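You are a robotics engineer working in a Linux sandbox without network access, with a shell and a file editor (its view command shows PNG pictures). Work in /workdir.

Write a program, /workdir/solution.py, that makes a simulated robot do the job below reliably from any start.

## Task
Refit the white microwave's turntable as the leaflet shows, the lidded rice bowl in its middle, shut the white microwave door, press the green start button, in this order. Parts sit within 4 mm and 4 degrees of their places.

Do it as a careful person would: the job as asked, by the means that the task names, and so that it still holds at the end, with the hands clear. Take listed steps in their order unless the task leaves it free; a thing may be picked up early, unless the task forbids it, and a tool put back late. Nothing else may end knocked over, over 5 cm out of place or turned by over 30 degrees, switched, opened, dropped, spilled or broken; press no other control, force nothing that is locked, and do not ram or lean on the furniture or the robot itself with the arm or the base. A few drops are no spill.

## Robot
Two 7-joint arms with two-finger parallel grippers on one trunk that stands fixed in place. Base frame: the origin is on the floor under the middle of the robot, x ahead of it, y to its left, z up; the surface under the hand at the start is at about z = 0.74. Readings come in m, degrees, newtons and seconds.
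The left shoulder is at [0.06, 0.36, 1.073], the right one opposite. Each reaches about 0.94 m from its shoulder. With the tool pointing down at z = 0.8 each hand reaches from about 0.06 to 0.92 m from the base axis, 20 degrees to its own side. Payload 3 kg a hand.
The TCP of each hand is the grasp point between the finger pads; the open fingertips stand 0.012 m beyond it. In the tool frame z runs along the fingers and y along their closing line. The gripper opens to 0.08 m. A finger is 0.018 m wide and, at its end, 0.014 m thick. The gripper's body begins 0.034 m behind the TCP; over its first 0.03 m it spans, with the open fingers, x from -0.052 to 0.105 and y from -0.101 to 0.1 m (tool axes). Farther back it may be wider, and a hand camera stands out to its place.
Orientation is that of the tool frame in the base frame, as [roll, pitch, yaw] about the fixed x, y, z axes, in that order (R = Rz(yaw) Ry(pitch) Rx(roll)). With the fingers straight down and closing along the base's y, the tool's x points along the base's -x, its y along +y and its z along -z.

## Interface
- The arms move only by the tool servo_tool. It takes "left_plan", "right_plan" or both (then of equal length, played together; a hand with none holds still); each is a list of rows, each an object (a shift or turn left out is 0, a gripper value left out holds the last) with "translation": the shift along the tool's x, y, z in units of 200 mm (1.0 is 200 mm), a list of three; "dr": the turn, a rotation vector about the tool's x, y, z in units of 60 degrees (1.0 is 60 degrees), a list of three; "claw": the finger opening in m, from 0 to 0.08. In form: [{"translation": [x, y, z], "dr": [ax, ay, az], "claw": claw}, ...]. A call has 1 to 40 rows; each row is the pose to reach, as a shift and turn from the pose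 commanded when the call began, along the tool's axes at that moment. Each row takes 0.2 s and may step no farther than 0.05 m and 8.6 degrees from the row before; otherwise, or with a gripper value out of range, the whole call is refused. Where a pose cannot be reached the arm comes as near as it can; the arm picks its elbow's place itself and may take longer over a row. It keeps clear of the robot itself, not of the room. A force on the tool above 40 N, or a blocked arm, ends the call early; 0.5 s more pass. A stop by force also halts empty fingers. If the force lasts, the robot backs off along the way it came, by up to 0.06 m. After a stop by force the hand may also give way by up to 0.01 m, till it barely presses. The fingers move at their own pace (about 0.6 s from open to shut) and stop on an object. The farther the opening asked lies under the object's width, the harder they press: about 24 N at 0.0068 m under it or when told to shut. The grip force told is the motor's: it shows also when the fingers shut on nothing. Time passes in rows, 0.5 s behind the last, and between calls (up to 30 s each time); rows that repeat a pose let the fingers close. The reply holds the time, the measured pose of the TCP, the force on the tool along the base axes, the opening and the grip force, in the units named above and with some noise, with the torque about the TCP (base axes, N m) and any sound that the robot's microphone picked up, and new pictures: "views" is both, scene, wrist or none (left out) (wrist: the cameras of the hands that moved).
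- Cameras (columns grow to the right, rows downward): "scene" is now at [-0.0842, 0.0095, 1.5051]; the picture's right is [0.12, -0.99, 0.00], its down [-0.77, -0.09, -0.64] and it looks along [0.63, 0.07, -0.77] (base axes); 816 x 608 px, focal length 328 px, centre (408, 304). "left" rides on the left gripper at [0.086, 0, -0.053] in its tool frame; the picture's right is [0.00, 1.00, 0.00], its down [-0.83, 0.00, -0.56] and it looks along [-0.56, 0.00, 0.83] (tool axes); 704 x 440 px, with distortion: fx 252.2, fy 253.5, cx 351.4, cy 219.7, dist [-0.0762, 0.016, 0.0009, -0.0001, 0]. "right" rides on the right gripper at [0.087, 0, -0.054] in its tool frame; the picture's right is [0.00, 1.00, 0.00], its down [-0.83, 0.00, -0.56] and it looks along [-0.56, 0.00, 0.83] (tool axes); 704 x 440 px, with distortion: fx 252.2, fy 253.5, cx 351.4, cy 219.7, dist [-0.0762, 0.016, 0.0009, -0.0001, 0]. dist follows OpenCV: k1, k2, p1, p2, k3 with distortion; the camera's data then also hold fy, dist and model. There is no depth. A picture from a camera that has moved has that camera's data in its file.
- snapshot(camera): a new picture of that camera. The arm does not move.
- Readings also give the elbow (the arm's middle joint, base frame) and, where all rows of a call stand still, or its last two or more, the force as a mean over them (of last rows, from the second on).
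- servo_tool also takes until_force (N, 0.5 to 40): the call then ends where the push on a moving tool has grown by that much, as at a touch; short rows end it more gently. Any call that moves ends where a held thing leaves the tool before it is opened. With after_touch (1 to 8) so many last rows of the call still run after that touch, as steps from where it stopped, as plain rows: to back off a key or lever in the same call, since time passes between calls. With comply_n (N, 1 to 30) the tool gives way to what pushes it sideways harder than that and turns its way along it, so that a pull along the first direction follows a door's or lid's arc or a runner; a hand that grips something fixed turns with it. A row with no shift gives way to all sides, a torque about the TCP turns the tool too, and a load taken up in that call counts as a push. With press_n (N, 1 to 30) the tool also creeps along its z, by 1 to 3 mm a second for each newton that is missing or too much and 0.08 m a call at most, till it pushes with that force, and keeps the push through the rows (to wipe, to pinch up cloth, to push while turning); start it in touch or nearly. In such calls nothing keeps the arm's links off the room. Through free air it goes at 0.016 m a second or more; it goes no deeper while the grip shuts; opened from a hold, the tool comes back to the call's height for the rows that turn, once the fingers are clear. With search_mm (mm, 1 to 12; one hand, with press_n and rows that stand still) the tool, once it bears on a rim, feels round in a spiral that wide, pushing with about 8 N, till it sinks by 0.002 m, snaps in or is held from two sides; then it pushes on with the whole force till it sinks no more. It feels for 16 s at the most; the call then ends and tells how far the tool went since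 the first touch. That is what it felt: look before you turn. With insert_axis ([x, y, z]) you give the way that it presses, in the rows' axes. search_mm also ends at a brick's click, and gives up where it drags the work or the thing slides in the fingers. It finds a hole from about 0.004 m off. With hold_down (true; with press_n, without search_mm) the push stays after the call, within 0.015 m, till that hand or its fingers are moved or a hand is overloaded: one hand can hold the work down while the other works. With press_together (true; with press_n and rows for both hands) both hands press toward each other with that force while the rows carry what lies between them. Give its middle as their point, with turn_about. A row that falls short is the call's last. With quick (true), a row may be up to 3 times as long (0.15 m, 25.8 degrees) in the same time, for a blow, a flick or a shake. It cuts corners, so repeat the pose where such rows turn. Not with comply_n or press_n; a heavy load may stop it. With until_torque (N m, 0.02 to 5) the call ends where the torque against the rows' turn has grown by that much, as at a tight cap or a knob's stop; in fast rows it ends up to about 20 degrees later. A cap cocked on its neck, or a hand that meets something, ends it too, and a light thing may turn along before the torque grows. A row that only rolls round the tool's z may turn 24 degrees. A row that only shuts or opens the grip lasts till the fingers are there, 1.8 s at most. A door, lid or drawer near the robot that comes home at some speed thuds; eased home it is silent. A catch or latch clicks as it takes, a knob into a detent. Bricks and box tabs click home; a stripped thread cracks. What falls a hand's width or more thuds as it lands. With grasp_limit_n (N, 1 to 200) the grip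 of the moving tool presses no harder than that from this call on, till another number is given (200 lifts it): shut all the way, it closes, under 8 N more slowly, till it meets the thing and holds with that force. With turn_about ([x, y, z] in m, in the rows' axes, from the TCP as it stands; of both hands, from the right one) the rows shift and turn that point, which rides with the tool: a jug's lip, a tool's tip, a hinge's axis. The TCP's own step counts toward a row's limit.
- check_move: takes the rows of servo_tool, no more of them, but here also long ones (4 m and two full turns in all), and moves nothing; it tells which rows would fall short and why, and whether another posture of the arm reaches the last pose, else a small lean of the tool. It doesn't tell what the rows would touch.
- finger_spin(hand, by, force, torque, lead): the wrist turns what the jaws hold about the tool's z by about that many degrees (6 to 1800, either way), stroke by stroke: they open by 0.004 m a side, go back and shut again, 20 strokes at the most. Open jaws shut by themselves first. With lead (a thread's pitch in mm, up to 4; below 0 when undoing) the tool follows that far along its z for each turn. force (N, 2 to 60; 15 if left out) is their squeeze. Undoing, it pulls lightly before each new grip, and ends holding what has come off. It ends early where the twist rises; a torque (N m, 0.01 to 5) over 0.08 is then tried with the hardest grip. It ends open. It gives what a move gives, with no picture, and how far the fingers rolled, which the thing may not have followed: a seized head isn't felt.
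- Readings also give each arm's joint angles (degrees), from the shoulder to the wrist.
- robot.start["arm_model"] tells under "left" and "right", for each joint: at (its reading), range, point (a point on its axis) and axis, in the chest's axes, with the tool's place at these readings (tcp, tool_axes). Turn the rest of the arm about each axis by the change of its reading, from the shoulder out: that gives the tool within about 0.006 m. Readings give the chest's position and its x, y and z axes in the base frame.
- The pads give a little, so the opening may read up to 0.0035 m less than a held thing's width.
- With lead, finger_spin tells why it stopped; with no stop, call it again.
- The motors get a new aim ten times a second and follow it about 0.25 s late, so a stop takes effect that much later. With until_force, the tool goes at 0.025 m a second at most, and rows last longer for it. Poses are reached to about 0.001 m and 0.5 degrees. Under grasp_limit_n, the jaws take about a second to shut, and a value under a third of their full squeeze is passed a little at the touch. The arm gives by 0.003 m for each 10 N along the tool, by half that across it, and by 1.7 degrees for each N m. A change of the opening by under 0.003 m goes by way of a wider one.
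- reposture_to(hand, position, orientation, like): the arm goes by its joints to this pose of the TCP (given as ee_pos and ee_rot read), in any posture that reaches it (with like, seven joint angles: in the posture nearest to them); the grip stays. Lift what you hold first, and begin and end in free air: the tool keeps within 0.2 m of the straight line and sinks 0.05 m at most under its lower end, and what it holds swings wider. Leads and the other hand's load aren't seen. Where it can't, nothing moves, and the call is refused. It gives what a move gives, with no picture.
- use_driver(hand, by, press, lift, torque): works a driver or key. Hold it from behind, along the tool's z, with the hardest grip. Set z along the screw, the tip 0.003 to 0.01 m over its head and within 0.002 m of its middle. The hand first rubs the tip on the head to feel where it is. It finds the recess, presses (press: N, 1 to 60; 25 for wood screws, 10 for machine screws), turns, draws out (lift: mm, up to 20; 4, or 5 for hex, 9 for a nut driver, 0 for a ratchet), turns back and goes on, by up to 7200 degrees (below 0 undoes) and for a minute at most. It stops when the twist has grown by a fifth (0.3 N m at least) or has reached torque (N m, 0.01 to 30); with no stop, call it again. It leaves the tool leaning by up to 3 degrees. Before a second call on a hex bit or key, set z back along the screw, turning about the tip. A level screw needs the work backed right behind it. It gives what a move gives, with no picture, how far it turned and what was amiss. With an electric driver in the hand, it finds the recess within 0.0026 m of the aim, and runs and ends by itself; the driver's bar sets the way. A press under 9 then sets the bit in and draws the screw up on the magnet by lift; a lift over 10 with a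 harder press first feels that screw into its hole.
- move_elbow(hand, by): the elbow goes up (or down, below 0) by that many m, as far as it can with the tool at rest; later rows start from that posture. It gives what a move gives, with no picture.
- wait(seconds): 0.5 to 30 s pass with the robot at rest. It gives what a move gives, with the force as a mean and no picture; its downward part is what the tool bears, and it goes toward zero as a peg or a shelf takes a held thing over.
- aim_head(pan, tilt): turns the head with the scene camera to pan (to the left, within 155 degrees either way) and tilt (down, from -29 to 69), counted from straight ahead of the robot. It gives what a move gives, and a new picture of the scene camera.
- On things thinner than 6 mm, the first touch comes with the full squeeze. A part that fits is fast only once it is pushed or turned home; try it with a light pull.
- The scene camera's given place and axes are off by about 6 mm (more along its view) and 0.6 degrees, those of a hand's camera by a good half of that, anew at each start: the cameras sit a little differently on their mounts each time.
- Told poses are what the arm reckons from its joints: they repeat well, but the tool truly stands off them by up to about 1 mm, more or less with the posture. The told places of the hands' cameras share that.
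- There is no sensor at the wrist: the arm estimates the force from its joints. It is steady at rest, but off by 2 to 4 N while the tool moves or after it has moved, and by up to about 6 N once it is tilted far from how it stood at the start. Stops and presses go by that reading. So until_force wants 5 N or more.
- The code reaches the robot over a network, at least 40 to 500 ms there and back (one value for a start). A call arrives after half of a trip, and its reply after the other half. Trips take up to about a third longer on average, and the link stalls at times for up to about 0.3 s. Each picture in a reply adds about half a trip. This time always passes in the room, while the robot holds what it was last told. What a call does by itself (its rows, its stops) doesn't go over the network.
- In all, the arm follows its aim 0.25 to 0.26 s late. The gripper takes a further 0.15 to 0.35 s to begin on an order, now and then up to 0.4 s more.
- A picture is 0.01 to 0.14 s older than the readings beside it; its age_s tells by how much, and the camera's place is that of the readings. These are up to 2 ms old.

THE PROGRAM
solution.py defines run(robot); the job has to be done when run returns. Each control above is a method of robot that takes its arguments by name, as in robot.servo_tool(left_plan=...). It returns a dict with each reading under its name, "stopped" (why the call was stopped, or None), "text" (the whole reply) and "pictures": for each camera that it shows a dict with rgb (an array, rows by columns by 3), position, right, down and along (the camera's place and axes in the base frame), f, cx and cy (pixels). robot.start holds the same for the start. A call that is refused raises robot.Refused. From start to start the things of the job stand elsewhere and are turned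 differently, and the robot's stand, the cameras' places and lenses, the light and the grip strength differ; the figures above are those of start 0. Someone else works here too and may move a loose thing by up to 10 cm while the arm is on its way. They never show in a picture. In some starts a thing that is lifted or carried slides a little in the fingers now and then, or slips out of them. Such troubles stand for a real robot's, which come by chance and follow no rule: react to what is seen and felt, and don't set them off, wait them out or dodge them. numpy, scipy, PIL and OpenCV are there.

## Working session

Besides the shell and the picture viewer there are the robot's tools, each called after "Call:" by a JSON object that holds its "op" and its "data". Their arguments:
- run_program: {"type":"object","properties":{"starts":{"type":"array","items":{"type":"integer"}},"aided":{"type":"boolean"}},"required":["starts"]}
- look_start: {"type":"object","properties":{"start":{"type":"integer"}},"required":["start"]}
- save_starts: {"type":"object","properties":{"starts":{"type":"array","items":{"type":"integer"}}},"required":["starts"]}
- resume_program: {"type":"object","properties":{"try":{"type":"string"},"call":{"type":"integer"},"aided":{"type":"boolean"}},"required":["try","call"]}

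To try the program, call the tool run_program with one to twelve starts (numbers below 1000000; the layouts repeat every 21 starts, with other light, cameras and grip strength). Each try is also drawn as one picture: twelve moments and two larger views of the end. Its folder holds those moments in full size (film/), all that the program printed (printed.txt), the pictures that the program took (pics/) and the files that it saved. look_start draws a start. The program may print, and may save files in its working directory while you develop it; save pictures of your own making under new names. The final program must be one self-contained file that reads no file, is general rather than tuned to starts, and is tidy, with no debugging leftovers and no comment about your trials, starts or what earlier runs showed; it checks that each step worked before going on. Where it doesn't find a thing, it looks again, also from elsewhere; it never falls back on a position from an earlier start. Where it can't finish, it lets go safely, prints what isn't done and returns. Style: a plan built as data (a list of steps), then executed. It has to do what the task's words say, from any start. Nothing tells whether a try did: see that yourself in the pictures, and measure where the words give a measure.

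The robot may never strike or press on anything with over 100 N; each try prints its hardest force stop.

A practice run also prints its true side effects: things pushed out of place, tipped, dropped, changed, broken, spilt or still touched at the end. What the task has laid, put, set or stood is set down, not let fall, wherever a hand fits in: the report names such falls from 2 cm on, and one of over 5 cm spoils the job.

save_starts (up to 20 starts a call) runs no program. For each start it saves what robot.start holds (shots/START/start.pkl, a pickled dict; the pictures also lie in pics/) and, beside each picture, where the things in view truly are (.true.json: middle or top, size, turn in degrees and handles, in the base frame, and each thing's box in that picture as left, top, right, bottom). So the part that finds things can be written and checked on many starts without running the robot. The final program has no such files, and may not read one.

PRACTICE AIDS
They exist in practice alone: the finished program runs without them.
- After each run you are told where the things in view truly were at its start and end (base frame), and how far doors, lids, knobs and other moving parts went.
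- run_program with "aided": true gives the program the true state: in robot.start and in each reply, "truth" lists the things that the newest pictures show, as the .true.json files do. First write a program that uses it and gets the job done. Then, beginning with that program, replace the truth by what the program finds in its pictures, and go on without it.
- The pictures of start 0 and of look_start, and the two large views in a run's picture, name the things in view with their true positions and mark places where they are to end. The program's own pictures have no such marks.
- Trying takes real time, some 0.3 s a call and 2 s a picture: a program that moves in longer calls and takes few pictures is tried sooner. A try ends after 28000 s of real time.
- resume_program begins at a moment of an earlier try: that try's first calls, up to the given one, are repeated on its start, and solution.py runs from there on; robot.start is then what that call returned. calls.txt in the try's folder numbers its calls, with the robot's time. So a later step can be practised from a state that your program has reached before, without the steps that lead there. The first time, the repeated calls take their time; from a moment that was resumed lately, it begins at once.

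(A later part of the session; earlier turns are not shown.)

Call:
{"op": "run_program", "data": {"starts": [8,11,17,7,20,4,14,18], "aided": true}}

```text
start 8: the program ran to its end; ended at 491 s after 179 calls; force stops 3, the hardest at 40 N; side effects: none; picture: runs/040_start8/film.png
truly, at the start (base frame, m): roller ring middle [0.523, 0.13, 0.747], turned -67.0 degrees; small glass turntable middle [0.6, -0.4, 0.784], turned -94.0 degrees; bowl of lemon rice middle [0.431, -0.073, 0.767], turned -94.0 degrees; splatter lid middle [0.508, -0.22, 0.758], turned -94.0 degrees; drive coupler middle [0.57, -0.086, 0.746], turned -143.0 degrees; white microwave door middle [0.402, 0.215, 0.89], turned to 90.0 degrees (shut 0.0, open 90.0); green start button middle [0.566, -0.185, 0.812], slid to -0.0 (shut 0.0, open 0.003); white microwave time dial middle [0.559, -0.163, 0.89], turned to 0.0 degrees (shut 0.0, open 300.0); turntable leaflet middle [0.742, -0.008, 1.153], turned -90.0 degrees; red stop button middle [0.566, -0.141, 0.812], slid to -0.0 (shut 0.0, open 0.003); drying stand middle [0.6, -0.4, 0.76], turned -94.0 degrees
truly, at the end (base frame, m): roller ring middle [0.523, 0.13, 0.747], turned -67.0 degrees; small glass turntable middle [0.6, -0.4, 0.784], turned -94.0 degrees; splatter lid middle [0.508, -0.22, 0.758], turned -94.0 degrees; drive coupler middle [0.582, -0.083, 0.746], turned -141.0 degrees; white microwave door middle [0.402, 0.215, 0.89], turned to 90.0 degrees (shut 0.0, open 90.0); green start button middle [0.566, -0.185, 0.812], slid to -0.0 (shut 0.0, open 0.003); red stop button middle [0.566, -0.141, 0.812], slid to -0.0 (shut 0.0, open 0.003); white microwave time dial middle [0.559,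 -0.163, 0.89], turned to 0.0 degrees (shut 0.0, open 300.0); turntable drive shaft middle [0.731, 0.06, 0.787], turned to 0.0 degrees (shut 0.0, open 90.0); drying stand middle [0.6, -0.4, 0.76], turned -94.0 degrees; turntable leaflet middle [0.742, -0.008, 1.153], turned -90.0 degrees
truly, parts that move: white microwave door turns from 0 (shut) to 90 (open) degrees: 90 at the start, 90 to 90 on the way, 90 at the end; green start button slides from 0 (shut) to 3 (open) mm: -0 at the start, -0 to -0 on the way, -0 at the end; white microwave time dial turns from 0 (shut) to 300 (open) degrees: 0 at the start, 0 to 0 on the way, 0 at the end; red stop button slides from 0 (shut) to 3 (open) mm: -0 at the start, -0 to -0 on the way, -0 at the end; turntable drive shaft turns from 0 (shut) to 90 (open) degrees: 0 at the start, 0 to 0 on the way, 0 at the end
put the drive coupler on the shaft: the drive coupler has slipped
put the drive coupler on the shaft: the fingers met something on their way to the drive coupler
put the drive coupler on the shaft: the right arm did not get through: stopped in row 4 (right hand): the force on the tool passed its limit at 40 N (the readings are from after the stop); the commanded pose is now the measured one
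put the drive coupler on the shaft: the roller ring has come into the way
put the drive coupler on the shaft: the right arm did not get through: stopped in row 4 (right hand): the force on the tool passed its limit at 40 N (the readings are from after the stop); the commanded pose is now the measured one
put the drive coupler on the shaft: the roller ring has come into the way
put the drive coupler on the shaft: the right arm did not get through: stopped in row 4 (right hand): the force on the tool passed its limit at 40 N (the readings are from after the stop); the commanded pose is now the measured one
NOT DONE put the drive coupler on the shaft

start 11: the program ran to its end; ended at 460 s after 208 calls; force stops 0; side effects: none; picture: runs/040_start11/film.png
truly, at the start (base frame, m): roller ring middle [0.526, 0.022, 0.747], turned -92.0 degrees; small glass turntable middle [0.674, -0.477, 0.784], turned -84.0 degrees; bowl of lemon rice middle [0.492, -0.174, 0.767], turned -90.0 degrees; splatter lid middle [0.552, -0.315, 0.758], turned -84.0 degrees; drive coupler middle [0.598, -0.125, 0.746], turned -71.0 degrees; white microwave door middle [0.452, 0.115, 0.89], turned to 90.0 degrees (shut 0.0, open 90.0); green start button middle [0.616, -0.285, 0.812], slid to -0.0 (shut 0.0, open 0.003); white microwave time dial middle [0.609, -0.263, 0.89], turned to 0.0 degrees (shut 0.0, open 300.0); turntable leaflet middle [0.784, -0.106, 1.153], turned -92.0 degrees; red stop button middle [0.616, -0.241, 0.812], slid to -0.0 (shut 0.0, open 0.003); drying stand middle [0.674, -0.477, 0.76], turned -84.0 degrees
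truly, at the end (base frame, m): roller ring middle [0.784, -0.038, 0.789], turned -114.0 degrees; small glass turntable middle [0.785, -0.042, 0.8], turned -57.0 degrees; bowl of lemon rice middle [0.492, -0.174, 0.767], turned -90.0 degrees; splatter lid middle [0.552, -0.315, 0.758], turned -84.0 degrees; drive coupler middle [0.784, -0.038, 0.789], turned -55.0 degrees; white microwave door middle [0.452, 0.115, 0.89], turned to 90.0 degrees (shut 0.0, open 90.0); green start button middle [0.616, -0.285, 0.812], slid to -0.0 (shut 0.0, open 0.003); turntable leaflet middle [0.784, -0.106, 1.153], turned -92.0 degrees; drying stand middle [0.672, -0.475, 0.76], turned -84.0 degrees
truly, parts that move: white microwave door turns from 0 (shut) to 90 (open) degrees: 90 at the start, 90 to 90 on the way, 90 at the end; green start button slides from 0 (shut) to 3 (open) mm: -0 at the start, -0 to -0 on the way, -0 at the end; white microwave time dial turns from 0 (shut) to 300 (open) degrees: 0 at the start, 0 to 0 on the way, 0 at the end; red stop button slides from 0 (shut) to 3 (open) mm: -0 at the start, -0 to -0 on the way, -0 at the end; turntable drive shaft turns from 0 (shut) to 90 (open) degrees: 0 at the start, -0.1 to 0 on the way, -0.1 at the end
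set the glass turntable on the coupler: the fingers met something on their way to the glass turntable
set the glass turntable on the coupler: the fingers met something on their way to the glass turntable
set the glass turntable on the coupler: the fingers met something on their way to the glass turntable
set the glass turntable on the coupler: the fingers met something on their way to the glass turntable
set the glass turntable on the coupler: the fingers met something on their way to the glass turntable
NOT DONE set the glass turntable on the coupler

start 17: the program ran to its end; ended at 517 s after 264 calls; force stops 0; side effects: none; picture: runs/040_start17/film.png
truly, at the start (base frame, m): roller ring middle [0.528, 0.063, 0.747], turned -81.0 degrees; small glass turntable middle [0.699, -0.46, 0.784], turned -94.0 degrees; bowl of lemon rice middle [0.492, -0.124, 0.767], turned -90.0 degrees; splatter lid middle [0.61, -0.278, 0.758], turned -94.0 degrees; drive coupler middle [0.492, 0.045, 0.746], turned -89.0 degrees; white microwave door middle [0.452, 0.165, 0.89], turned to 90.0 degrees (shut 0.0, open 90.0); green start button middle [0.616, -0.235, 0.812], slid to -0.0 (shut 0.0, open 0.003); white microwave time dial middle [0.609, -0.213, 0.89], turned to 0.0 degrees (shut 0.0, open 300.0); turntable leaflet middle [0.785, -0.055, 1.153], turned -87.0 degrees; red stop button middle [0.616, -0.191, 0.812], slid to -0.0 (shut 0.0, open 0.003); drying stand middle [0.699, -0.46, 0.76], turned -94.0 degrees
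truly, at the end (base frame, m): drive coupler middle [0.779, 0.013, 0.789], turned 26.0 degrees; white microwave door middle [0.633, 0.009, 0.89], turned to -0.0 degrees (shut 0.0, open 90.0); green start button middle [0.616, -0.235, 0.812], slid to -0.0 (shut 0.0, open 0.003); red stop button middle [0.616, -0.191, 0.812], slid to -0.0 (shut 0.0, open 0.003); white microwave time dial middle [0.609, -0.213, 0.89], turned to 0.0 degrees (shut 0.0, open 300.0); drying stand middle [0.697, -0.458, 0.76], turned -95.0 degrees; turntable drive shaft middle [0.781, 0.01, 0.787], turned to 96.7 degrees (shut 0.0, open 90.0); turntable leaflet middle [0.785, -0.055, 1.153], turned -87.0 degrees
truly, parts that move: white microwave door turns from 0 (shut) to 90 (open) degrees: 90 at the start, 0 to 90 on the way, -0 at the end; green start button slides from 0 (shut) to 3 (open) mm: -0 at the start, -0 to 2.5 on the way, -0 at the end; white microwave time dial turns from 0 (shut) to 300 (open) degrees: 0 at the start, 0 to 0 on the way, 0 at the end; red stop button slides from 0 (shut) to 3 (open) mm: -0 at the start, -0 to -0 on the way, -0 at the end; turntable drive shaft turns from 0 (shut) to 90 (open) degrees: 0 at the start, -0.1 to 96.7 on the way, 96.7 at the end
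DONE real 1010 s cpu 98

start 7: the program ran to its end; ended at 433 s after 201 calls; force stops 0; side effects: none; picture: runs/040_start7/film.png
truly, at the start (base frame, m): roller ring middle [0.533, 0.115, 0.747], turned -82.0 degrees; small glass turntable middle [0.61, -0.381, 0.784], turned -90.0 degrees; bowl of lemon rice middle [0.442, -0.074, 0.767], turned -90.0 degrees; splatter lid middle [0.506, -0.207, 0.758], turned -90.0 degrees; drive coupler middle [0.59, 0.02, 0.746], turned -82.0 degrees; white microwave door middle [0.402, 0.215, 0.89], turned to 90.0 degrees (shut 0.0, open 90.0); green start button middle [0.566, -0.185, 0.812], slid to -0.0 (shut 0.0, open 0.003); white microwave time dial middle [0.559, -0.163, 0.89], turned to 0.0 degrees (shut 0.0, open 300.0); turntable leaflet middle [0.725, -0.004, 1.153], turned -89.0 degrees; red stop button middle [0.566, -0.141, 0.812], slid to -0.0 (shut 0.0, open 0.003); drying stand middle [0.61, -0.381, 0.76], turned -90.0 degrees
truly, at the end (base frame, m): roller ring middle [0.729, 0.061, 0.789], turned -102.0 degrees; small glass turntable middle [0.735, 0.058, 0.8], turned -64.0 degrees; bowl of lemon rice middle [0.442, -0.074, 0.767], turned -90.0 degrees; splatter lid middle [0.506, -0.207, 0.758], turned -90.0 degrees; drive coupler middle [0.734, 0.062, 0.789], turned -62.0 degrees; white microwave door middle [0.402, 0.215, 0.89], turned to 90.0 degrees (shut 0.0, open 90.0); green start button middle [0.566, -0.185, 0.812], slid to -0.0 (shut 0.0, open 0.003); red stop button middle [0.566, -0.141, 0.812], slid to -0.0 (shut 0.0, open 0.003); white microwave time dial middle [0.559, -0.163, 0.89], turned to 0.0 degrees (shut 0.0, open 300.0); turntable leaflet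 middle [0.725, -0.004, 1.153], turned -89.0 degrees
truly, parts that move: white microwave door turns from 0 (shut) to 90 (open) degrees: 90 at the start, 90 to 90 on the way, 90 at the end; green start button slides from 0 (shut) to 3 (open) mm: -0 at the start, -0 to -0 on the way, -0 at the end; white microwave time dial turns from 0 (shut) to 300 (open) degrees: 0 at the start, 0 to 0 on the way, 0 at the end; red stop button slides from 0 (shut) to 3 (open) mm: -0 at the start, -0 to -0 on the way, -0 at the end; turntable drive shaft turns from 0 (shut) to 90 (open) degrees: 0 at the start, -0.4 to 0 on the way, -0.4 at the end
set the glass turntable on the coupler: the fingers met something on their way to the glass turntable
set the glass turntable on the coupler: the fingers met something on their way to the glass turntable
set the glass turntable on the coupler: the fingers met something on their way to the glass turntable
set the glass turntable on the coupler: the fingers met something on their way to the glass turntable
set the glass turntable on the coupler: the fingers met something on their way to the glass turntable
NOT DONE set the glass turntable on the coupler

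start 20: the program ran to its end; ended at 678 s after 323 calls; force stops 0; side effects: none; picture: runs/040_start20/film.png
truly, at the start (base frame, m): roller ring middle [0.474, 0.176, 0.747], turned 135.0 degrees; small glass turntable middle [0.577, -0.351, 0.784], turned -90.0 degrees; bowl of lemon rice middle [0.37, -0.033, 0.767], turned -92.0 degrees; splatter lid middle [0.473, -0.177, 0.758], turned -90.0 degrees; drive coupler middle [0.506, -0.049, 0.746], turned -94.0 degrees; white microwave door middle [0.352, 0.265, 0.89], turned to 90.0 degrees (shut 0.0, open 90.0); green start button middle [0.516, -0.135, 0.812], slid to -0.0 (shut 0.0, open 0.003); turntable leaflet middle [0.673, 0.045, 1.153], turned -92.0 degrees; white microwave time dial middle [0.509, -0.113, 0.89], turned to 0.0 degrees (shut 0.0, open 300.0); drying stand middle [0.577, -0.351, 0.76], turned -90.0 degrees; red stop button middle [0.516, -0.091, 0.812], slid to -0.0 (shut 0.0, open 0.003)
truly, at the end (base frame, m): roller ring middle [0.68, 0.108, 0.789], turned 161.0 degrees; drive coupler middle [0.68, 0.113, 0.789], turned 16.0 degrees; white microwave door middle [0.533, 0.109, 0.89], turned to -0.0 degrees (shut 0.0, open 90.0); green start button middle [0.516, -0.135, 0.812], slid to -0.0 (shut 0.0, open 0.003); red stop button middle [0.516, -0.091, 0.812], slid to -0.0 (shut 0.0, open 0.003); white microwave time dial middle [0.509, -0.113, 0.89], turned to 0.0 degrees (shut 0.0, open 300.0); drying stand middle [0.576, -0.35, 0.76], turned -90.0 degrees; turntable drive shaft middle [0.681, 0.11, 0.787], turned to 86.6 degrees (shut 0.0, open 90.0); turntable leaflet middle [0.673, 0.045, 1.153], turned -92.0 degrees
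truly, parts that move: white microwave door turns from 0 (shut) to 90 (open) degrees: 90 at the start, -0 to 90 on the way, -0 at the end; green start button slides from 0 (shut) to 3 (open) mm: -0 at the start, -0 to 2.5 on the way, -0 at the end; white microwave time dial turns from 0 (shut) to 300 (open) degrees: 0 at the start, 0 to 0 on the way, 0 at the end; red stop button slides from 0 (shut) to 3 (open) mm: -0 at the start, -0 to -0 on the way, -0 at the end; turntable drive shaft turns from 0 (shut) to 90 (open) degrees: 0 at the start, -0.6 to 86.6 on the way, 86.6 at the end
put the drive coupler on the shaft: the roller ring has come into the way
DONE real 1384 s cpu 178

start 4: the program ran to its end; ended at 535 s after 259 calls; force stops 1, the hardest at 40 N; side effects: none; picture: runs/040_start4/film.png
truly, at the start (base frame, m): roller ring middle [0.552, 0.161, 0.747], turned -84.0 degrees; small glass turntable middle [0.658, -0.345, 0.784], turned -93.0 degrees; bowl of lemon rice middle [0.492, -0.024, 0.767], turned -90.0 degrees; splatter lid middle [0.564, -0.166, 0.758], turned -93.0 degrees; drive coupler middle [0.602, 0.0, 0.746], turned -73.0 degrees; white microwave door middle [0.452, 0.265, 0.89], turned to 90.0 degrees (shut 0.0, open 90.0); green start button middle [0.616, -0.135, 0.812], slid to -0.0 (shut 0.0, open 0.003); white microwave time dial middle [0.609, -0.113, 0.89], turned to 0.0 degrees (shut 0.0, open 300.0); turntable leaflet middle [0.769, 0.049, 1.153], turned -92.0 degrees; red stop button middle [0.616, -0.091, 0.812], slid to -0.0 (shut 0.0, open 0.003); drying stand middle [0.658, -0.345, 0.76], turned -93.0 degrees
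truly, at the end (base frame, m): roller ring middle [0.784, 0.111, 0.789], turned -103.0 degrees; small glass turntable middle [0.781, 0.11, 0.8], turned -12.0 degrees; bowl of lemon rice middle [0.78, 0.113, 0.828], turned 20.0 degrees; white microwave door middle [0.633, 0.109, 0.89], turned to -0.0 degrees (shut 0.0, open 90.0); green start button middle [0.616, -0.135, 0.812], slid to -0.0 (shut 0.0, open 0.003); red stop button middle [0.616, -0.091, 0.812], slid to -0.0 (shut 0.0, open 0.003); white microwave time dial middle [0.609, -0.113, 0.89], turned to 0.0 degrees (shut 0.0, open 300.0); drying stand middle [0.656, -0.345, 0.76], turned -94.0 degrees; turntable leaflet middle [0.769, 0.049, 1.153], turned -92.0 degrees
truly, parts that move: white microwave door turns from 0 (shut) to 90 (open) degrees: 90 at the start, -0 to 90 on the way, -0 at the end; green start button slides from 0 (shut) to 3 (open) mm: -0 at the start, -0 to 2.5 on the way, -0 at the end; white microwave time dial turns from 0 (shut) to 300 (open) degrees: 0 at the start, 0 to 0 on the way, 0 at the end; red stop button slides from 0 (shut) to 3 (open) mm: -0 at the start, -0 to -0 on the way, -0 at the end; turntable drive shaft turns from 0 (shut) to 90 (open) degrees: 0 at the start, 0 to 0.4 on the way, 0.4 at the end
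stand the rice bowl in its middle: the right arm did not get through: stopped in row 10 (right hand): the force on the tool passed its limit at 40 N (the readings are from after the stop); the commanded pose is now the measured one
DONE real 1053 s cpu 91

start 14: the program ran to its end; ended at 628 s after 272 calls; force stops 0; side effects: none; picture: runs/040_start14/film.png
truly, at the start (base frame, m): roller ring middle [0.575, 0.019, 0.747], turned -89.0 degrees; small glass turntable middle [0.666, -0.492, 0.784], turned -88.0 degrees; bowl of lemon rice middle [0.492, -0.174, 0.767], turned -90.0 degrees; splatter lid middle [0.558, -0.32, 0.758], turned -88.0 degrees; drive coupler middle [0.418, -0.067, 0.746], turned 90.0 degrees; white microwave door middle [0.452, 0.115, 0.89], turned to 90.0 degrees (shut 0.0, open 90.0); green start button middle [0.616, -0.285, 0.812], slid to -0.0 (shut 0.0, open 0.003); white microwave time dial middle [0.609, -0.263, 0.89], turned to 0.0 degrees (shut 0.0, open 300.0); red stop button middle [0.616, -0.241, 0.812], slid to -0.0 (shut 0.0, open 0.003); turntable leaflet middle [0.805, -0.1, 1.153], turned -88.0 degrees; drying stand middle [0.666, -0.492, 0.76], turned -88.0 degrees
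truly, at the end (base frame, m): roller ring middle [0.787, -0.042, 0.789], turned -101.0 degrees; drive coupler middle [0.784, -0.039, 0.789], turned -75.0 degrees; white microwave door middle [0.633, -0.04, 0.89], turned to -0.0 degrees (shut 0.0, open 90.0); green start button middle [0.616, -0.285, 0.812], slid to -0.0 (shut 0.0, open 0.003); red stop button middle [0.616, -0.241, 0.812], slid to -0.0 (shut 0.0, open 0.003); white microwave time dial middle [0.609, -0.263, 0.89], turned to 0.0 degrees (shut 0.0, open 300.0); drying stand middle [0.664, -0.49, 0.76], turned -89.0 degrees; turntable leaflet middle [0.805, -0.1, 1.153], turned -88.0 degrees
truly, parts that move: white microwave door turns from 0 (shut) to 90 (open) degrees: 90 at the start, -0 to 90 on the way, -0 at the end; green start button slides from 0 (shut) to 3 (open) mm: -0 at the start, -0 to 2.5 on the way, -0 at the end; white microwave time dial turns from 0 (shut) to 300 (open) degrees: 0 at the start, 0 to 0 on the way, 0 at the end; red stop button slides from 0 (shut) to 3 (open) mm: -0 at the start, -0 to -0 on the way, -0 at the end; turntable drive shaft turns from 0 (shut) to 90 (open) degrees: 0 at the start, -0.3 to 0 on the way, -0.3 at the end
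DONE real 1180 s cpu 95

start 18: the program ran to its end; ended at 472 s after 205 calls; force stops 0; side effects: none; picture: runs/040_start18/film.png
truly, at the start (base frame, m): roller ring middle [0.553, 0.176, 0.747], turned -83.0 degrees; small glass turntable middle [0.718, -0.327, 0.784], turned -83.0 degrees; bowl of lemon rice middle [0.492, -0.024, 0.767], turned -90.0 degrees; splatter lid middle [0.594, -0.167, 0.758], turned -83.0 degrees; drive coupler middle [0.638, 0.011, 0.746], turned -73.0 degrees; white microwave door middle [0.452, 0.265, 0.89], turned to 90.0 degrees (shut 0.0, open 90.0); green start button middle [0.616, -0.135, 0.812], slid to -0.0 (shut 0.0, open 0.003); white microwave time dial middle [0.609, -0.113, 0.89], turned to 0.0 degrees (shut 0.0, open 300.0); red stop button middle [0.616, -0.091, 0.812], slid to -0.0 (shut 0.0, open 0.003); turntable leaflet middle [0.767, 0.055, 1.153], turned -90.0 degrees; drying stand middle [0.718, -0.327, 0.76], turned -83.0 degrees
truly, at the end (base frame, m): roller ring middle [0.787, 0.105, 0.789], turned -101.0 degrees; small glass turntable middle [0.785, 0.108, 0.8], turned -66.0 degrees; bowl of lemon rice middle [0.441, -0.089, 0.767], turned -92.0 degrees; splatter lid middle [0.594, -0.167, 0.758], turned -83.0 degrees; drive coupler middle [0.784, 0.111, 0.789], turned -64.0 degrees; white microwave door middle [0.452, 0.265, 0.89], turned to 90.0 degrees (shut 0.0, open 90.0); turntable leaflet middle [0.767, 0.055, 1.153], turned -90.0 degrees
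truly, parts that move: white microwave door turns from 0 (shut) to 90 (open) degrees: 90 at the start, 90 to 90 on the way, 90 at the end; green start button slides from 0 (shut) to 3 (open) mm: -0 at the start, -0 to -0 on the way, -0 at the end; white microwave time dial turns from 0 (shut) to 300 (open) degrees: 0 at the start, 0 to 0 on the way, 0 at the end; red stop button slides from 0 (shut) to 3 (open) mm: -0 at the start, -0 to -0 on the way, -0 at the end; turntable drive shaft turns from 0 (shut) to 90 (open) degrees: 0 at the start, -0.1 to 0.1 on the way, -0.1 at the end
put the drive coupler on the shaft: the right arm did not get through: stopped in row 5 (right hand): the arm was blocked (hand on something outside); the commanded pose is now the measured one
set the glass turntable on the coupler: the fingers met something on their way to the glass turntable
set the glass turntable on the coupler: the fingers met something on their way to the glass turntable
set the glass turntable on the coupler: the fingers met something on their way to the glass turntable
set the glass turntable on the coupler: the fingers met something on their way to the glass turntable
set the glass turntable on the coupler: the fingers met something on their way to the glass turntable
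NOT DONE set the glass turntable on the coupler
```

```bash
cd /workdir; wc -l dev/[a-h]_*.py
```

```text
  199 dev/a_geom.py
  174 dev/b_view.py
  114 dev/c_things.py
  306 dev/d_cell.py
  154 dev/e_survey.py
  184 dev/f_transfer.py
  433 dev/g_parts.py
  122 dev/h_job.py
 1686 total
```

```bash
cd /workdir; cat dev/a_geom.py dev/b_view.py
```

```text
from collections.abc import Callable
from contextlib import suppress
from dataclasses import dataclass
from itertools import product

import cv2
import numpy as np
from scipy.spatial.distance import cdist
from scipy.spatial.transform import Rotation

UP = np.array([0.0, 0.0, 1.0])


# ---------------------------------------------------------------- poses

def turn(axis, degrees):
    """Rotation matrix about an axis."""
    axis = np.asarray(axis, float)
    return Rotation.from_rotvec(axis / np.linalg.norm(axis) * np.radians(degrees)).as_matrix()


def heading(degrees):
    """Level unit vector."""
    a = np.radians(degrees)
    return np.stack([np.cos(a), np.sin(a), 0 * a], -1)


def bearing(vector):
    return np.degrees(np.arctan2(vector[1], vector[0]))


def wrap(degrees, period=360.0):
    return (degrees + period / 2) % period - period / 2


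class Pose:
    """A rigid placement: position p and axes R (columns)."""

    def __init__(self, p, R=np.eye(3)):
        self.p, self.R = np.array(p, float), np.array(R, float)

    @staticmethod
    def from_axes(p, axes):
        return Pose(p, Rotation.from_matrix(np.transpose(axes)).as_matrix())

    def __mul__(self, other):
        return Pose(self.p + self.R @ other.p, self.R @ other.R)

    def __add__(self, shift):
        return Pose(self.p + shift, self.R)

    def inverse(self):
        return Pose(-self.R.T @ self.p, self.R.T)

    def apply(self, points):
        return np.asarray(points, float) @ self.R.T + self.p

    def turned(self, axis, degrees, about):
        R = turn(axis, degrees)
        return Pose(about + R @ (self.p - about), R @ self.R)

    def rotvec_to(self, other):
        return Rotation.from_matrix(self.R.T @ other.R).as_rotvec()

    def steps_to(self, other, stride, degrees):
        """Evenly spaced poses on the straight way to another pose, that one included."""
        w = self.rotvec_to(other)
        n = int(np.ceil(max(np.linalg.norm(other.p - self.p) / stride,
                            np.degrees(np.linalg.norm(w)) / degrees, 1)))
        return [Pose(self.p + (other.p - self.p) * k / n,
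                     self.R @ Rotation.from_rotvec(w * k / n).as_matrix()) for k in range(1, n + 1)]

    @property
    def yaw(self):
        return np.degrees(np.arctan2(self.R[1, 0] - self.R[0, 1], self.R[0, 0] + self.R[1, 1]))

    @property
    def heading(self):
        return bearing(self.R[:, 2])

    @property
    def dip(self):
        return self.tilt - 90

    @property
    def tilt(self):
        return np.degrees(np.arccos(np.clip(self.R[2, 2], -1, 1)))


def level(p, yaw=0.0):
    return Pose(p, turn(UP, yaw))


def tool(p, yaw, dip, roll=0.0):
    """Tool pose that points along a heading, dip degrees under level; at roll 0 the camera is on top."""
    ahead, d = heading(yaw), np.radians(dip)
    z = ahead * np.cos(d) - UP * np.sin(d)
    x = ahead * np.sin(d) + UP * np.cos(d)
    return Pose(p, np.c_[x, np.cross(z, x), z] @ turn(UP, roll))


# ---------------------------------------------------------------- the arm's shape and reach

def ball_grid(xs, ys, zs, radius):
    return [(x, y, z, radius) for x, y, z in product(xs, ys, zs)]


HAND_BALLS = np.array(
    ball_grid((-.01, .01), np.linspace(-.09, .09, 7), (-.048,), .012)           # palm
    + ball_grid((0,), np.linspace(-.079, .079, 7), (-.066, -.092), .025)        # body
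    + ball_grid((0,), (-.07, .07), (-.12,), .024)                               # plug and guiding grip
    + ball_grid((0,), (0,), (-.125, -.15, -.175), .046)                         # wrist
    + ball_grid((0,), (0,), (-.2, -.225, -.245), .049)
    + ball_grid((-.047,), (-.008, .008), (-.05,), .007)                         # block on the back
    + ball_grid((-.04,), (0,), (-.066, -.088), .017)
    + ball_grid((.103,), (-.008, .008), (-.067,), .008)                         # camera and bracket
    + ball_grid((.093,), (-.008, .008), (-.053,), .008)
    + [(.092, 0, -.066, .018), (.06, 0, -.08, .013), (0, 0, -.08, .034)])


def finger_balls(opening):
    sides = np.array([-1, 1])
    return np.array(ball_grid((0,), sides * (opening / 2 + .006), (.003,), .009)
                    + ball_grid((0,), sides * (opening / 2 + .015), (-.022,), .012))


def placed(balls, pose):
    return np.c_[pose.apply(balls[:, :3]), balls[:, 3]]


def carried(balls, p, R):
    """Balls (x, y, z, radius) of a body, at many of its placements."""
    centres = p[:, None] + balls[:, :3] @ R.transpose(0, 2, 1)
    return np.concatenate([centres, np.broadcast_to(balls[:, 3:], (len(p), len(balls), 1))], 2)


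class Chain:
    """Kinematics of one arm, for many postures at once (joint angles in degrees)."""

    def __init__(self, model, chest, inward):
        self.zero = np.array(model["at"])
        self.low, self.high = np.array(model["range"]).T
        self.points = chest.apply(model["point"])
        axes = np.array(model["axis"]) @ chest.R.T
        self.axes = axes / np.linalg.norm(axes, axis=1)[:, None]
        self.skews = [np.cross(np.eye(3), a) for a in self.axes]
        self.tcp = chest * Pose.from_axes(model["tcp"], model["tool_axes"])
        self.inward = inward

    def frames(self, Q):
        """Tool positions, tool axes, joint points and joint axes."""
        angles = np.radians(Q - self.zero)[:, :, None, None]
        R, t = np.tile(np.eye(3), (len(Q), 1, 1)), np.zeros((len(Q), 3))
        points, axes = [], []
        for i, K in enumerate(self.skews):
            points.append(R @ self.points[i] + t)
            axes.append(R @ self.axes[i])
            R = R @ (np.eye(3) + np.sin(angles[:, i]) * K + (1 - np.cos(angles[:, i])) * (K @ K))
            t = points[-1] - R @ self.points[i]
        return R @ self.tcp.p + t, R @ self.tcp.R, np.stack(points, 1), np.stack(axes, 1)

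    def pose(self, q):
        p, R, _, _ = self.frames(np.array([q], float))
        return Pose(p[0], R[0])

    def approach(self, Q, goal, rounds):
        """Least-motion steps toward a pose, as the arm itself takes them; gives postures and misses."""
        for _ in range(rounds):
            p, R, points, axes = self.frames(Q)
            error = np.c_[goal.p - p, Rotation.from_matrix(goal.R @ R.transpose(0, 2, 1)).as_rotvec()]
            Jt = np.concatenate([np.cross(axes, p[:, None] - points), axes], 2)
            step = (Jt @ np.linalg.solve(Jt.transpose(0, 2, 1) @ Jt + 1e-5 * np.eye(6), error[..., None]))[..., 0]
            Q = Q + np.degrees(step / np.maximum(1, np.abs(step).max(1) / 0.4)[:, None])
        return Q, np.linalg.norm(error, axis=1)

    def slack(self, Q):
        """Degrees left to the nearest joint limit."""
        return np.minimum(Q - self.low, self.high - Q).min(-1)

    def postures(self, goal, count=120):
        """A spread of elbow-up postures that reach a pose."""
        seeds = np.random.default_rng(0).uniform([-60, -20, -100, 50, -160, -25, -200],
                                                 [120, 90, 100, 150, 160, 70, 110], (count, 7))
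        Q, miss = self.approach(seeds, goal, 25)
        Q[:, 6] = wrap(Q[:, 6] + 45) - 45
        Q = Q[(miss < 1e-3) & (self.slack(Q) > 1.5) & (np.abs(Q[:, 2]) < 125)]
        return Q[np.unique(np.round(Q / 10), axis=0, return_index=True)[1]]

    def links(self, Q):
        """Balls that cover the arm from the upper arm to the wrist."""
        _, _, points, axes = self.frames(Q)
        elbow, wrist, fore = points[:, 3], points[:, 5], axes[:, 4] * self.inward
        across, side = axes[:, 3], axes[:, 5] * self.inward
        balls = [(elbow + across * s, .065) for s in (-.05, .05)]
        balls += [((points[:, 1] + 3 * points[:, 2]) / 4, .07)]
        balls += [(wrist - fore * back + side * out, radius) for back, out, radius in (
            (.33, 0, .06), (.27, 0, .06), (.22, 0, .06), (.18, .04, .055), (.13, .075, .038),
            (.09, .085, .036), (.05, .085, .04), (0, .08, .05), (0, .04, .052), (0, -.01, .054))]
        return np.stack([np.c_[centres, np.full(len(Q), radius)] for centres, radius in balls], 1)


# ---------------------------------------------------------------- matching outlines to pictures

def line(*corners, step=0.004):
    """An outline is an array of short segments; this one runs through the corners."""
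    points = [np.array(corners[0], float)]
    for corner in corners[1:]:
        count = int(np.ceil(np.linalg.norm(corner - points[-1]) / step))
        points += list(np.linspace(points[-1], corner, count + 1)[1:])
    return np.stack([points[:-1], points[1:]], 1)


def circle(radius, z, count=48, centre=(0, 0)):
    points = radius * heading(np.linspace(0, 360, count + 1)) + (*centre, z)
    return np.stack([points[:-1], points[1:]], 1)


def threefold(outline):
    return np.concatenate([outline @ turn(UP, a).T for a in (0, 120, 240)])


def tube(spine, radius, eye):
    """The outline of a round rod, seen from a point."""
    across = np.cross(spine[:, 1] - spine[:, 0], eye - spine[:, 0])[:, None]
    across *= radius / np.linalg.norm(across, axis=2, keepdims=True)
    return np.concatenate([spine + across, (spine - across)[:, ::-1]])


def silhouette(profile, eye, count=120):
    """The outline of a turned body with these (radius, height) corners, seen from a point."""
    points = np.concatenate([circle(radius, z, 120)[:, 0] for radius, z in profile])
    rays = (points - eye) @ Rotation.align_vectors([-eye], [UP])[0].as_matrix()
    flat = rays[:, :2] / rays[:, 2:]
    hull = cv2.convexHull(np.float32(flat), clockwise=True, returnPoints=False).ravel()
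    hull = np.append(hull, hull[0])
    run = np.append(0, np.cumsum(np.linalg.norm(np.diff(flat[hull], axis=0), axis=1)))
    even = np.stack([np.interp(np.linspace(0, run[-1], count + 1), run, axis) for axis in points[hull].T], 1)
    return np.stack([even[:-1], even[1:]], 1)


def nudged(pose, offsets):
    """Positions and axes of a pose after each offset: a shift, and a turn vector in degrees."""
    return pose.p + offsets[:, :3], Rotation.from_rotvec(offsets[:, 3:], degrees=True).as_matrix() @ pose.R


HUES = {"blue": (-1, 0, 1), "yellow": (.5, .5, -1), "green": (-1, 1, 0)}


class View:
    """A picture with its camera's pose (x right, y down, z ahead)."""

    def __init__(self, picture, camera, screens):
        self.rgb = np.asarray(picture["rgb"], np.float32)
        self.camera, self.screens = camera, screens
        self.focal = np.float32([picture["f"], picture.get("fy", picture["f"])])
        self.centre = np.float32([picture["cx"], picture["cy"]])
        self.distortion = [float(k) for k in picture.get("dist", [0] * 5)]
        self.fields = {}

    def project(self, points):
        local = np.float32((points - self.camera.p) @ self.camera.R)
        depth = np.maximum(local[..., 2], 1e-3)
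        x, y = local[..., 0] / depth, local[..., 1] / depth
        k1, k2, p1, p2, k3 = self.distortion
        r2 = np.minimum(x * x + y * y, 9)
        gain = 1 + r2 * (k1 + r2 * (k2 + r2 * k3)) + 2 * p1 * y + 2 * p2 * x
        return np.stack([x * gain + p2 * r2, y * gain + p1 * r2], -1) * self.focal + self.centre

    def visible(self, outline, pose):
        """Those segments of an outline that are in the picture and hidden by neither fingers nor furniture."""
        points = pose.apply(outline.mean(1))
        pixels = self.project(points)
        rays = points[:, None] + (self.camera.p - points)[:, None] * np.linspace(.04, .8, 30)[:, None]
        shown = (self.screens.gap(np.pad(rays, ((0, 0), (0, 0), (0, 1)))) > 0) & (
            (pixels > 4) & (pixels < np.array(self.rgb.shape[1::-1]) - 8)).all(1)
        return outline[shown] if shown.mean() > .2 else outline

    def channel(self, tint):
        """The picture as brightness, or as how strongly each pixel leans to a colour."""
        if tint in HUES:
            return np.clip(self.rgb @ np.float32(HUES[tint]) / (self.rgb.max(2) + 15), 0, .6)
        return np.sqrt(self.rgb + 8)

    def edges(self, tint, blur):
        """Per pixel: the edge's strength (0 to 1) as a vector at twice its angle, and the gradient."""
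        if (tint, blur) not in self.fields:
            gx, gy = gradients(self.channel(tint), blur)
            doubled = np.dstack([(gy * gy - gx * gx).sum(2), (-2 * gx * gy).sum(2)])
            size = np.sqrt(np.linalg.norm(doubled, axis=2, keepdims=True)) + 1e-6
            doubled /= size * (size + (.03 / blur if tint in HUES else 2 * np.median(size)))
            if tint == "glass":
                gx, gy = gradients(self.rgb @ np.float32((-.7, 1, -.3)) / (self.rgb.max(2) + 15), 2.5)
            self.fields[tint, blur] = np.dstack([doubled, gx.sum(2), gy.sum(2)])
        return self.fields[tint, blur]

    def trace(self, segments):
        """Middles and unit directions of segments in the picture."""
        ends = self.project(segments)
        along = ends[..., 1, :] - ends[..., 0, :]
        return ends.mean(-2), along / (np.linalg.norm(along, axis=-1, keepdims=True) + 1e-9)

    def support(self, pixels, along, tint, blur):
        """How well the picture's edges run in these directions, from -1 to 1; a tint must be on their left."""
        field = sample(self.edges(tint, blur), pixels)
        u, v = along[..., 0], along[..., 1]
        match = field[..., 0] * (u * u - v * v) + field[..., 1] * 2 * u * v
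        return match * np.where(field[..., 2] * v > field[..., 3] * u, 1, .35) if tint else match

    def scores(self, outline, pose, offsets, tint=None, blur=1.0):
        """Mean support of an outline at each offset from a pose."""
        means = []
        for first in range(0, len(offsets), 2000):
            p, R = nudged(pose, offsets[first:first + 2000])
            points = p[:, None] + outline.reshape(-1, 3) @ R.transpose(0, 2, 1)
            means.append(self.support(*self.trace(points.reshape(len(p), -1, 2, 3)), tint, blur).mean(1))
        return np.concatenate(means)

    def pulls(self, outline, pose, spread, reach, tint):
        """Per segment: pixels to the edge nearby, that edge's strength, and pixels moved by each spread."""
        pixels, along = self.trace(pose.apply(outline))
        normal = along[:, ::-1] * (1, -1)
        steps = np.linspace(-reach, reach, 41)
        probes = pixels[:, None] + steps[:, None] * normal[:, None]
        strength = np.maximum(self.support(probes, along[:, None], tint, 1.0), 1e-3)
        strength = strength / (1 - .9 * strength)
        peak = steps[np.argmax(strength / (1 + (steps / reach) ** 2), 1)]
        weights = strength ** 3 * (np.abs(steps - peak[:, None]) < 1.2)
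        p, R = nudged(pose, np.diag(spread) / 10)
        moved = np.array([self.trace(Pose(*nudge).apply(outline))[0] for nudge in zip(p, R)])
        return (weights @ steps / weights.sum(1), np.minimum(strength.max(1), 1),
                ((moved - pixels) * normal).sum(2).T * 10)


def gradients(image, blur):
    smooth = cv2.GaussianBlur(image, (0, 0), blur)
    return [np.atleast_3d(cv2.Scharr(smooth, -1, i, 1 - i)) / 32 for i in (1, 0)]


def sample(image, pixels):
    return cv2.remap(image, np.float32(pixels), None, cv2.INTER_LINEAR)


def settle(view, outline, pose, spread, tint=None, reaches=(5, 4, 3, 2.5, 2, 2)):
    """Draws an outline onto the edges near it, as far as the spread (m, degrees) makes likely."""
    spread, x, fitted = np.array(spread, float), np.zeros(6), pose
    for reach in reaches:
        gaps, strength, J = view.pulls(outline, fitted, spread, reach, tint)
        step = np.zeros(6)
        for _ in range(4):
            weights = strength ** 2 / (1 + ((gaps - J @ step) / (reach / 4)) ** 2)
            step = np.linalg.solve(J.T * weights @ J + np.eye(6), J.T * weights @ gaps - x)
        x = x + step
        p, R = nudged(pose, np.array([x * spread]))
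        fitted = Pose(p[0], R[0])
    return fitted, view.scores(outline, fitted, np.zeros((1, 6)), tint)[0]


def search(view, outline, pose, offsets, spread, tint=None, blur=1.5, tries=4):
    """Settles an outline from the most promising offsets; gives the best pose and its score."""
    scores, fits = view.scores(outline, pose, offsets, tint, blur), []
    for _ in range(tries):
        best = offsets[[np.argmax(scores)]]
        p, R = nudged(pose, best)
        fits.append(settle(view, outline, Pose(p[0], R[0]), spread, tint, (3, 2.5, 2, 2, 2)))
        scores[(np.abs(offsets - best) <= spread).all(1)] = -1
    return max(fits, key=lambda fit: fit[1])


def grid(**spans):
    """Offsets on a grid; each of x, y, z, roll, pitch, yaw may be given as (half range, step)."""
    axes = [spans.get(name, (0, 1)) for name in ("x", "y", "z", "roll", "pitch", "yaw")]
    values = [np.arange(-round(half / step), round(half / step) + 1) * step for half, step in axes]
    return np.stack(np.meshgrid(*values), -1).reshape(-1, 6).astype(float)
```

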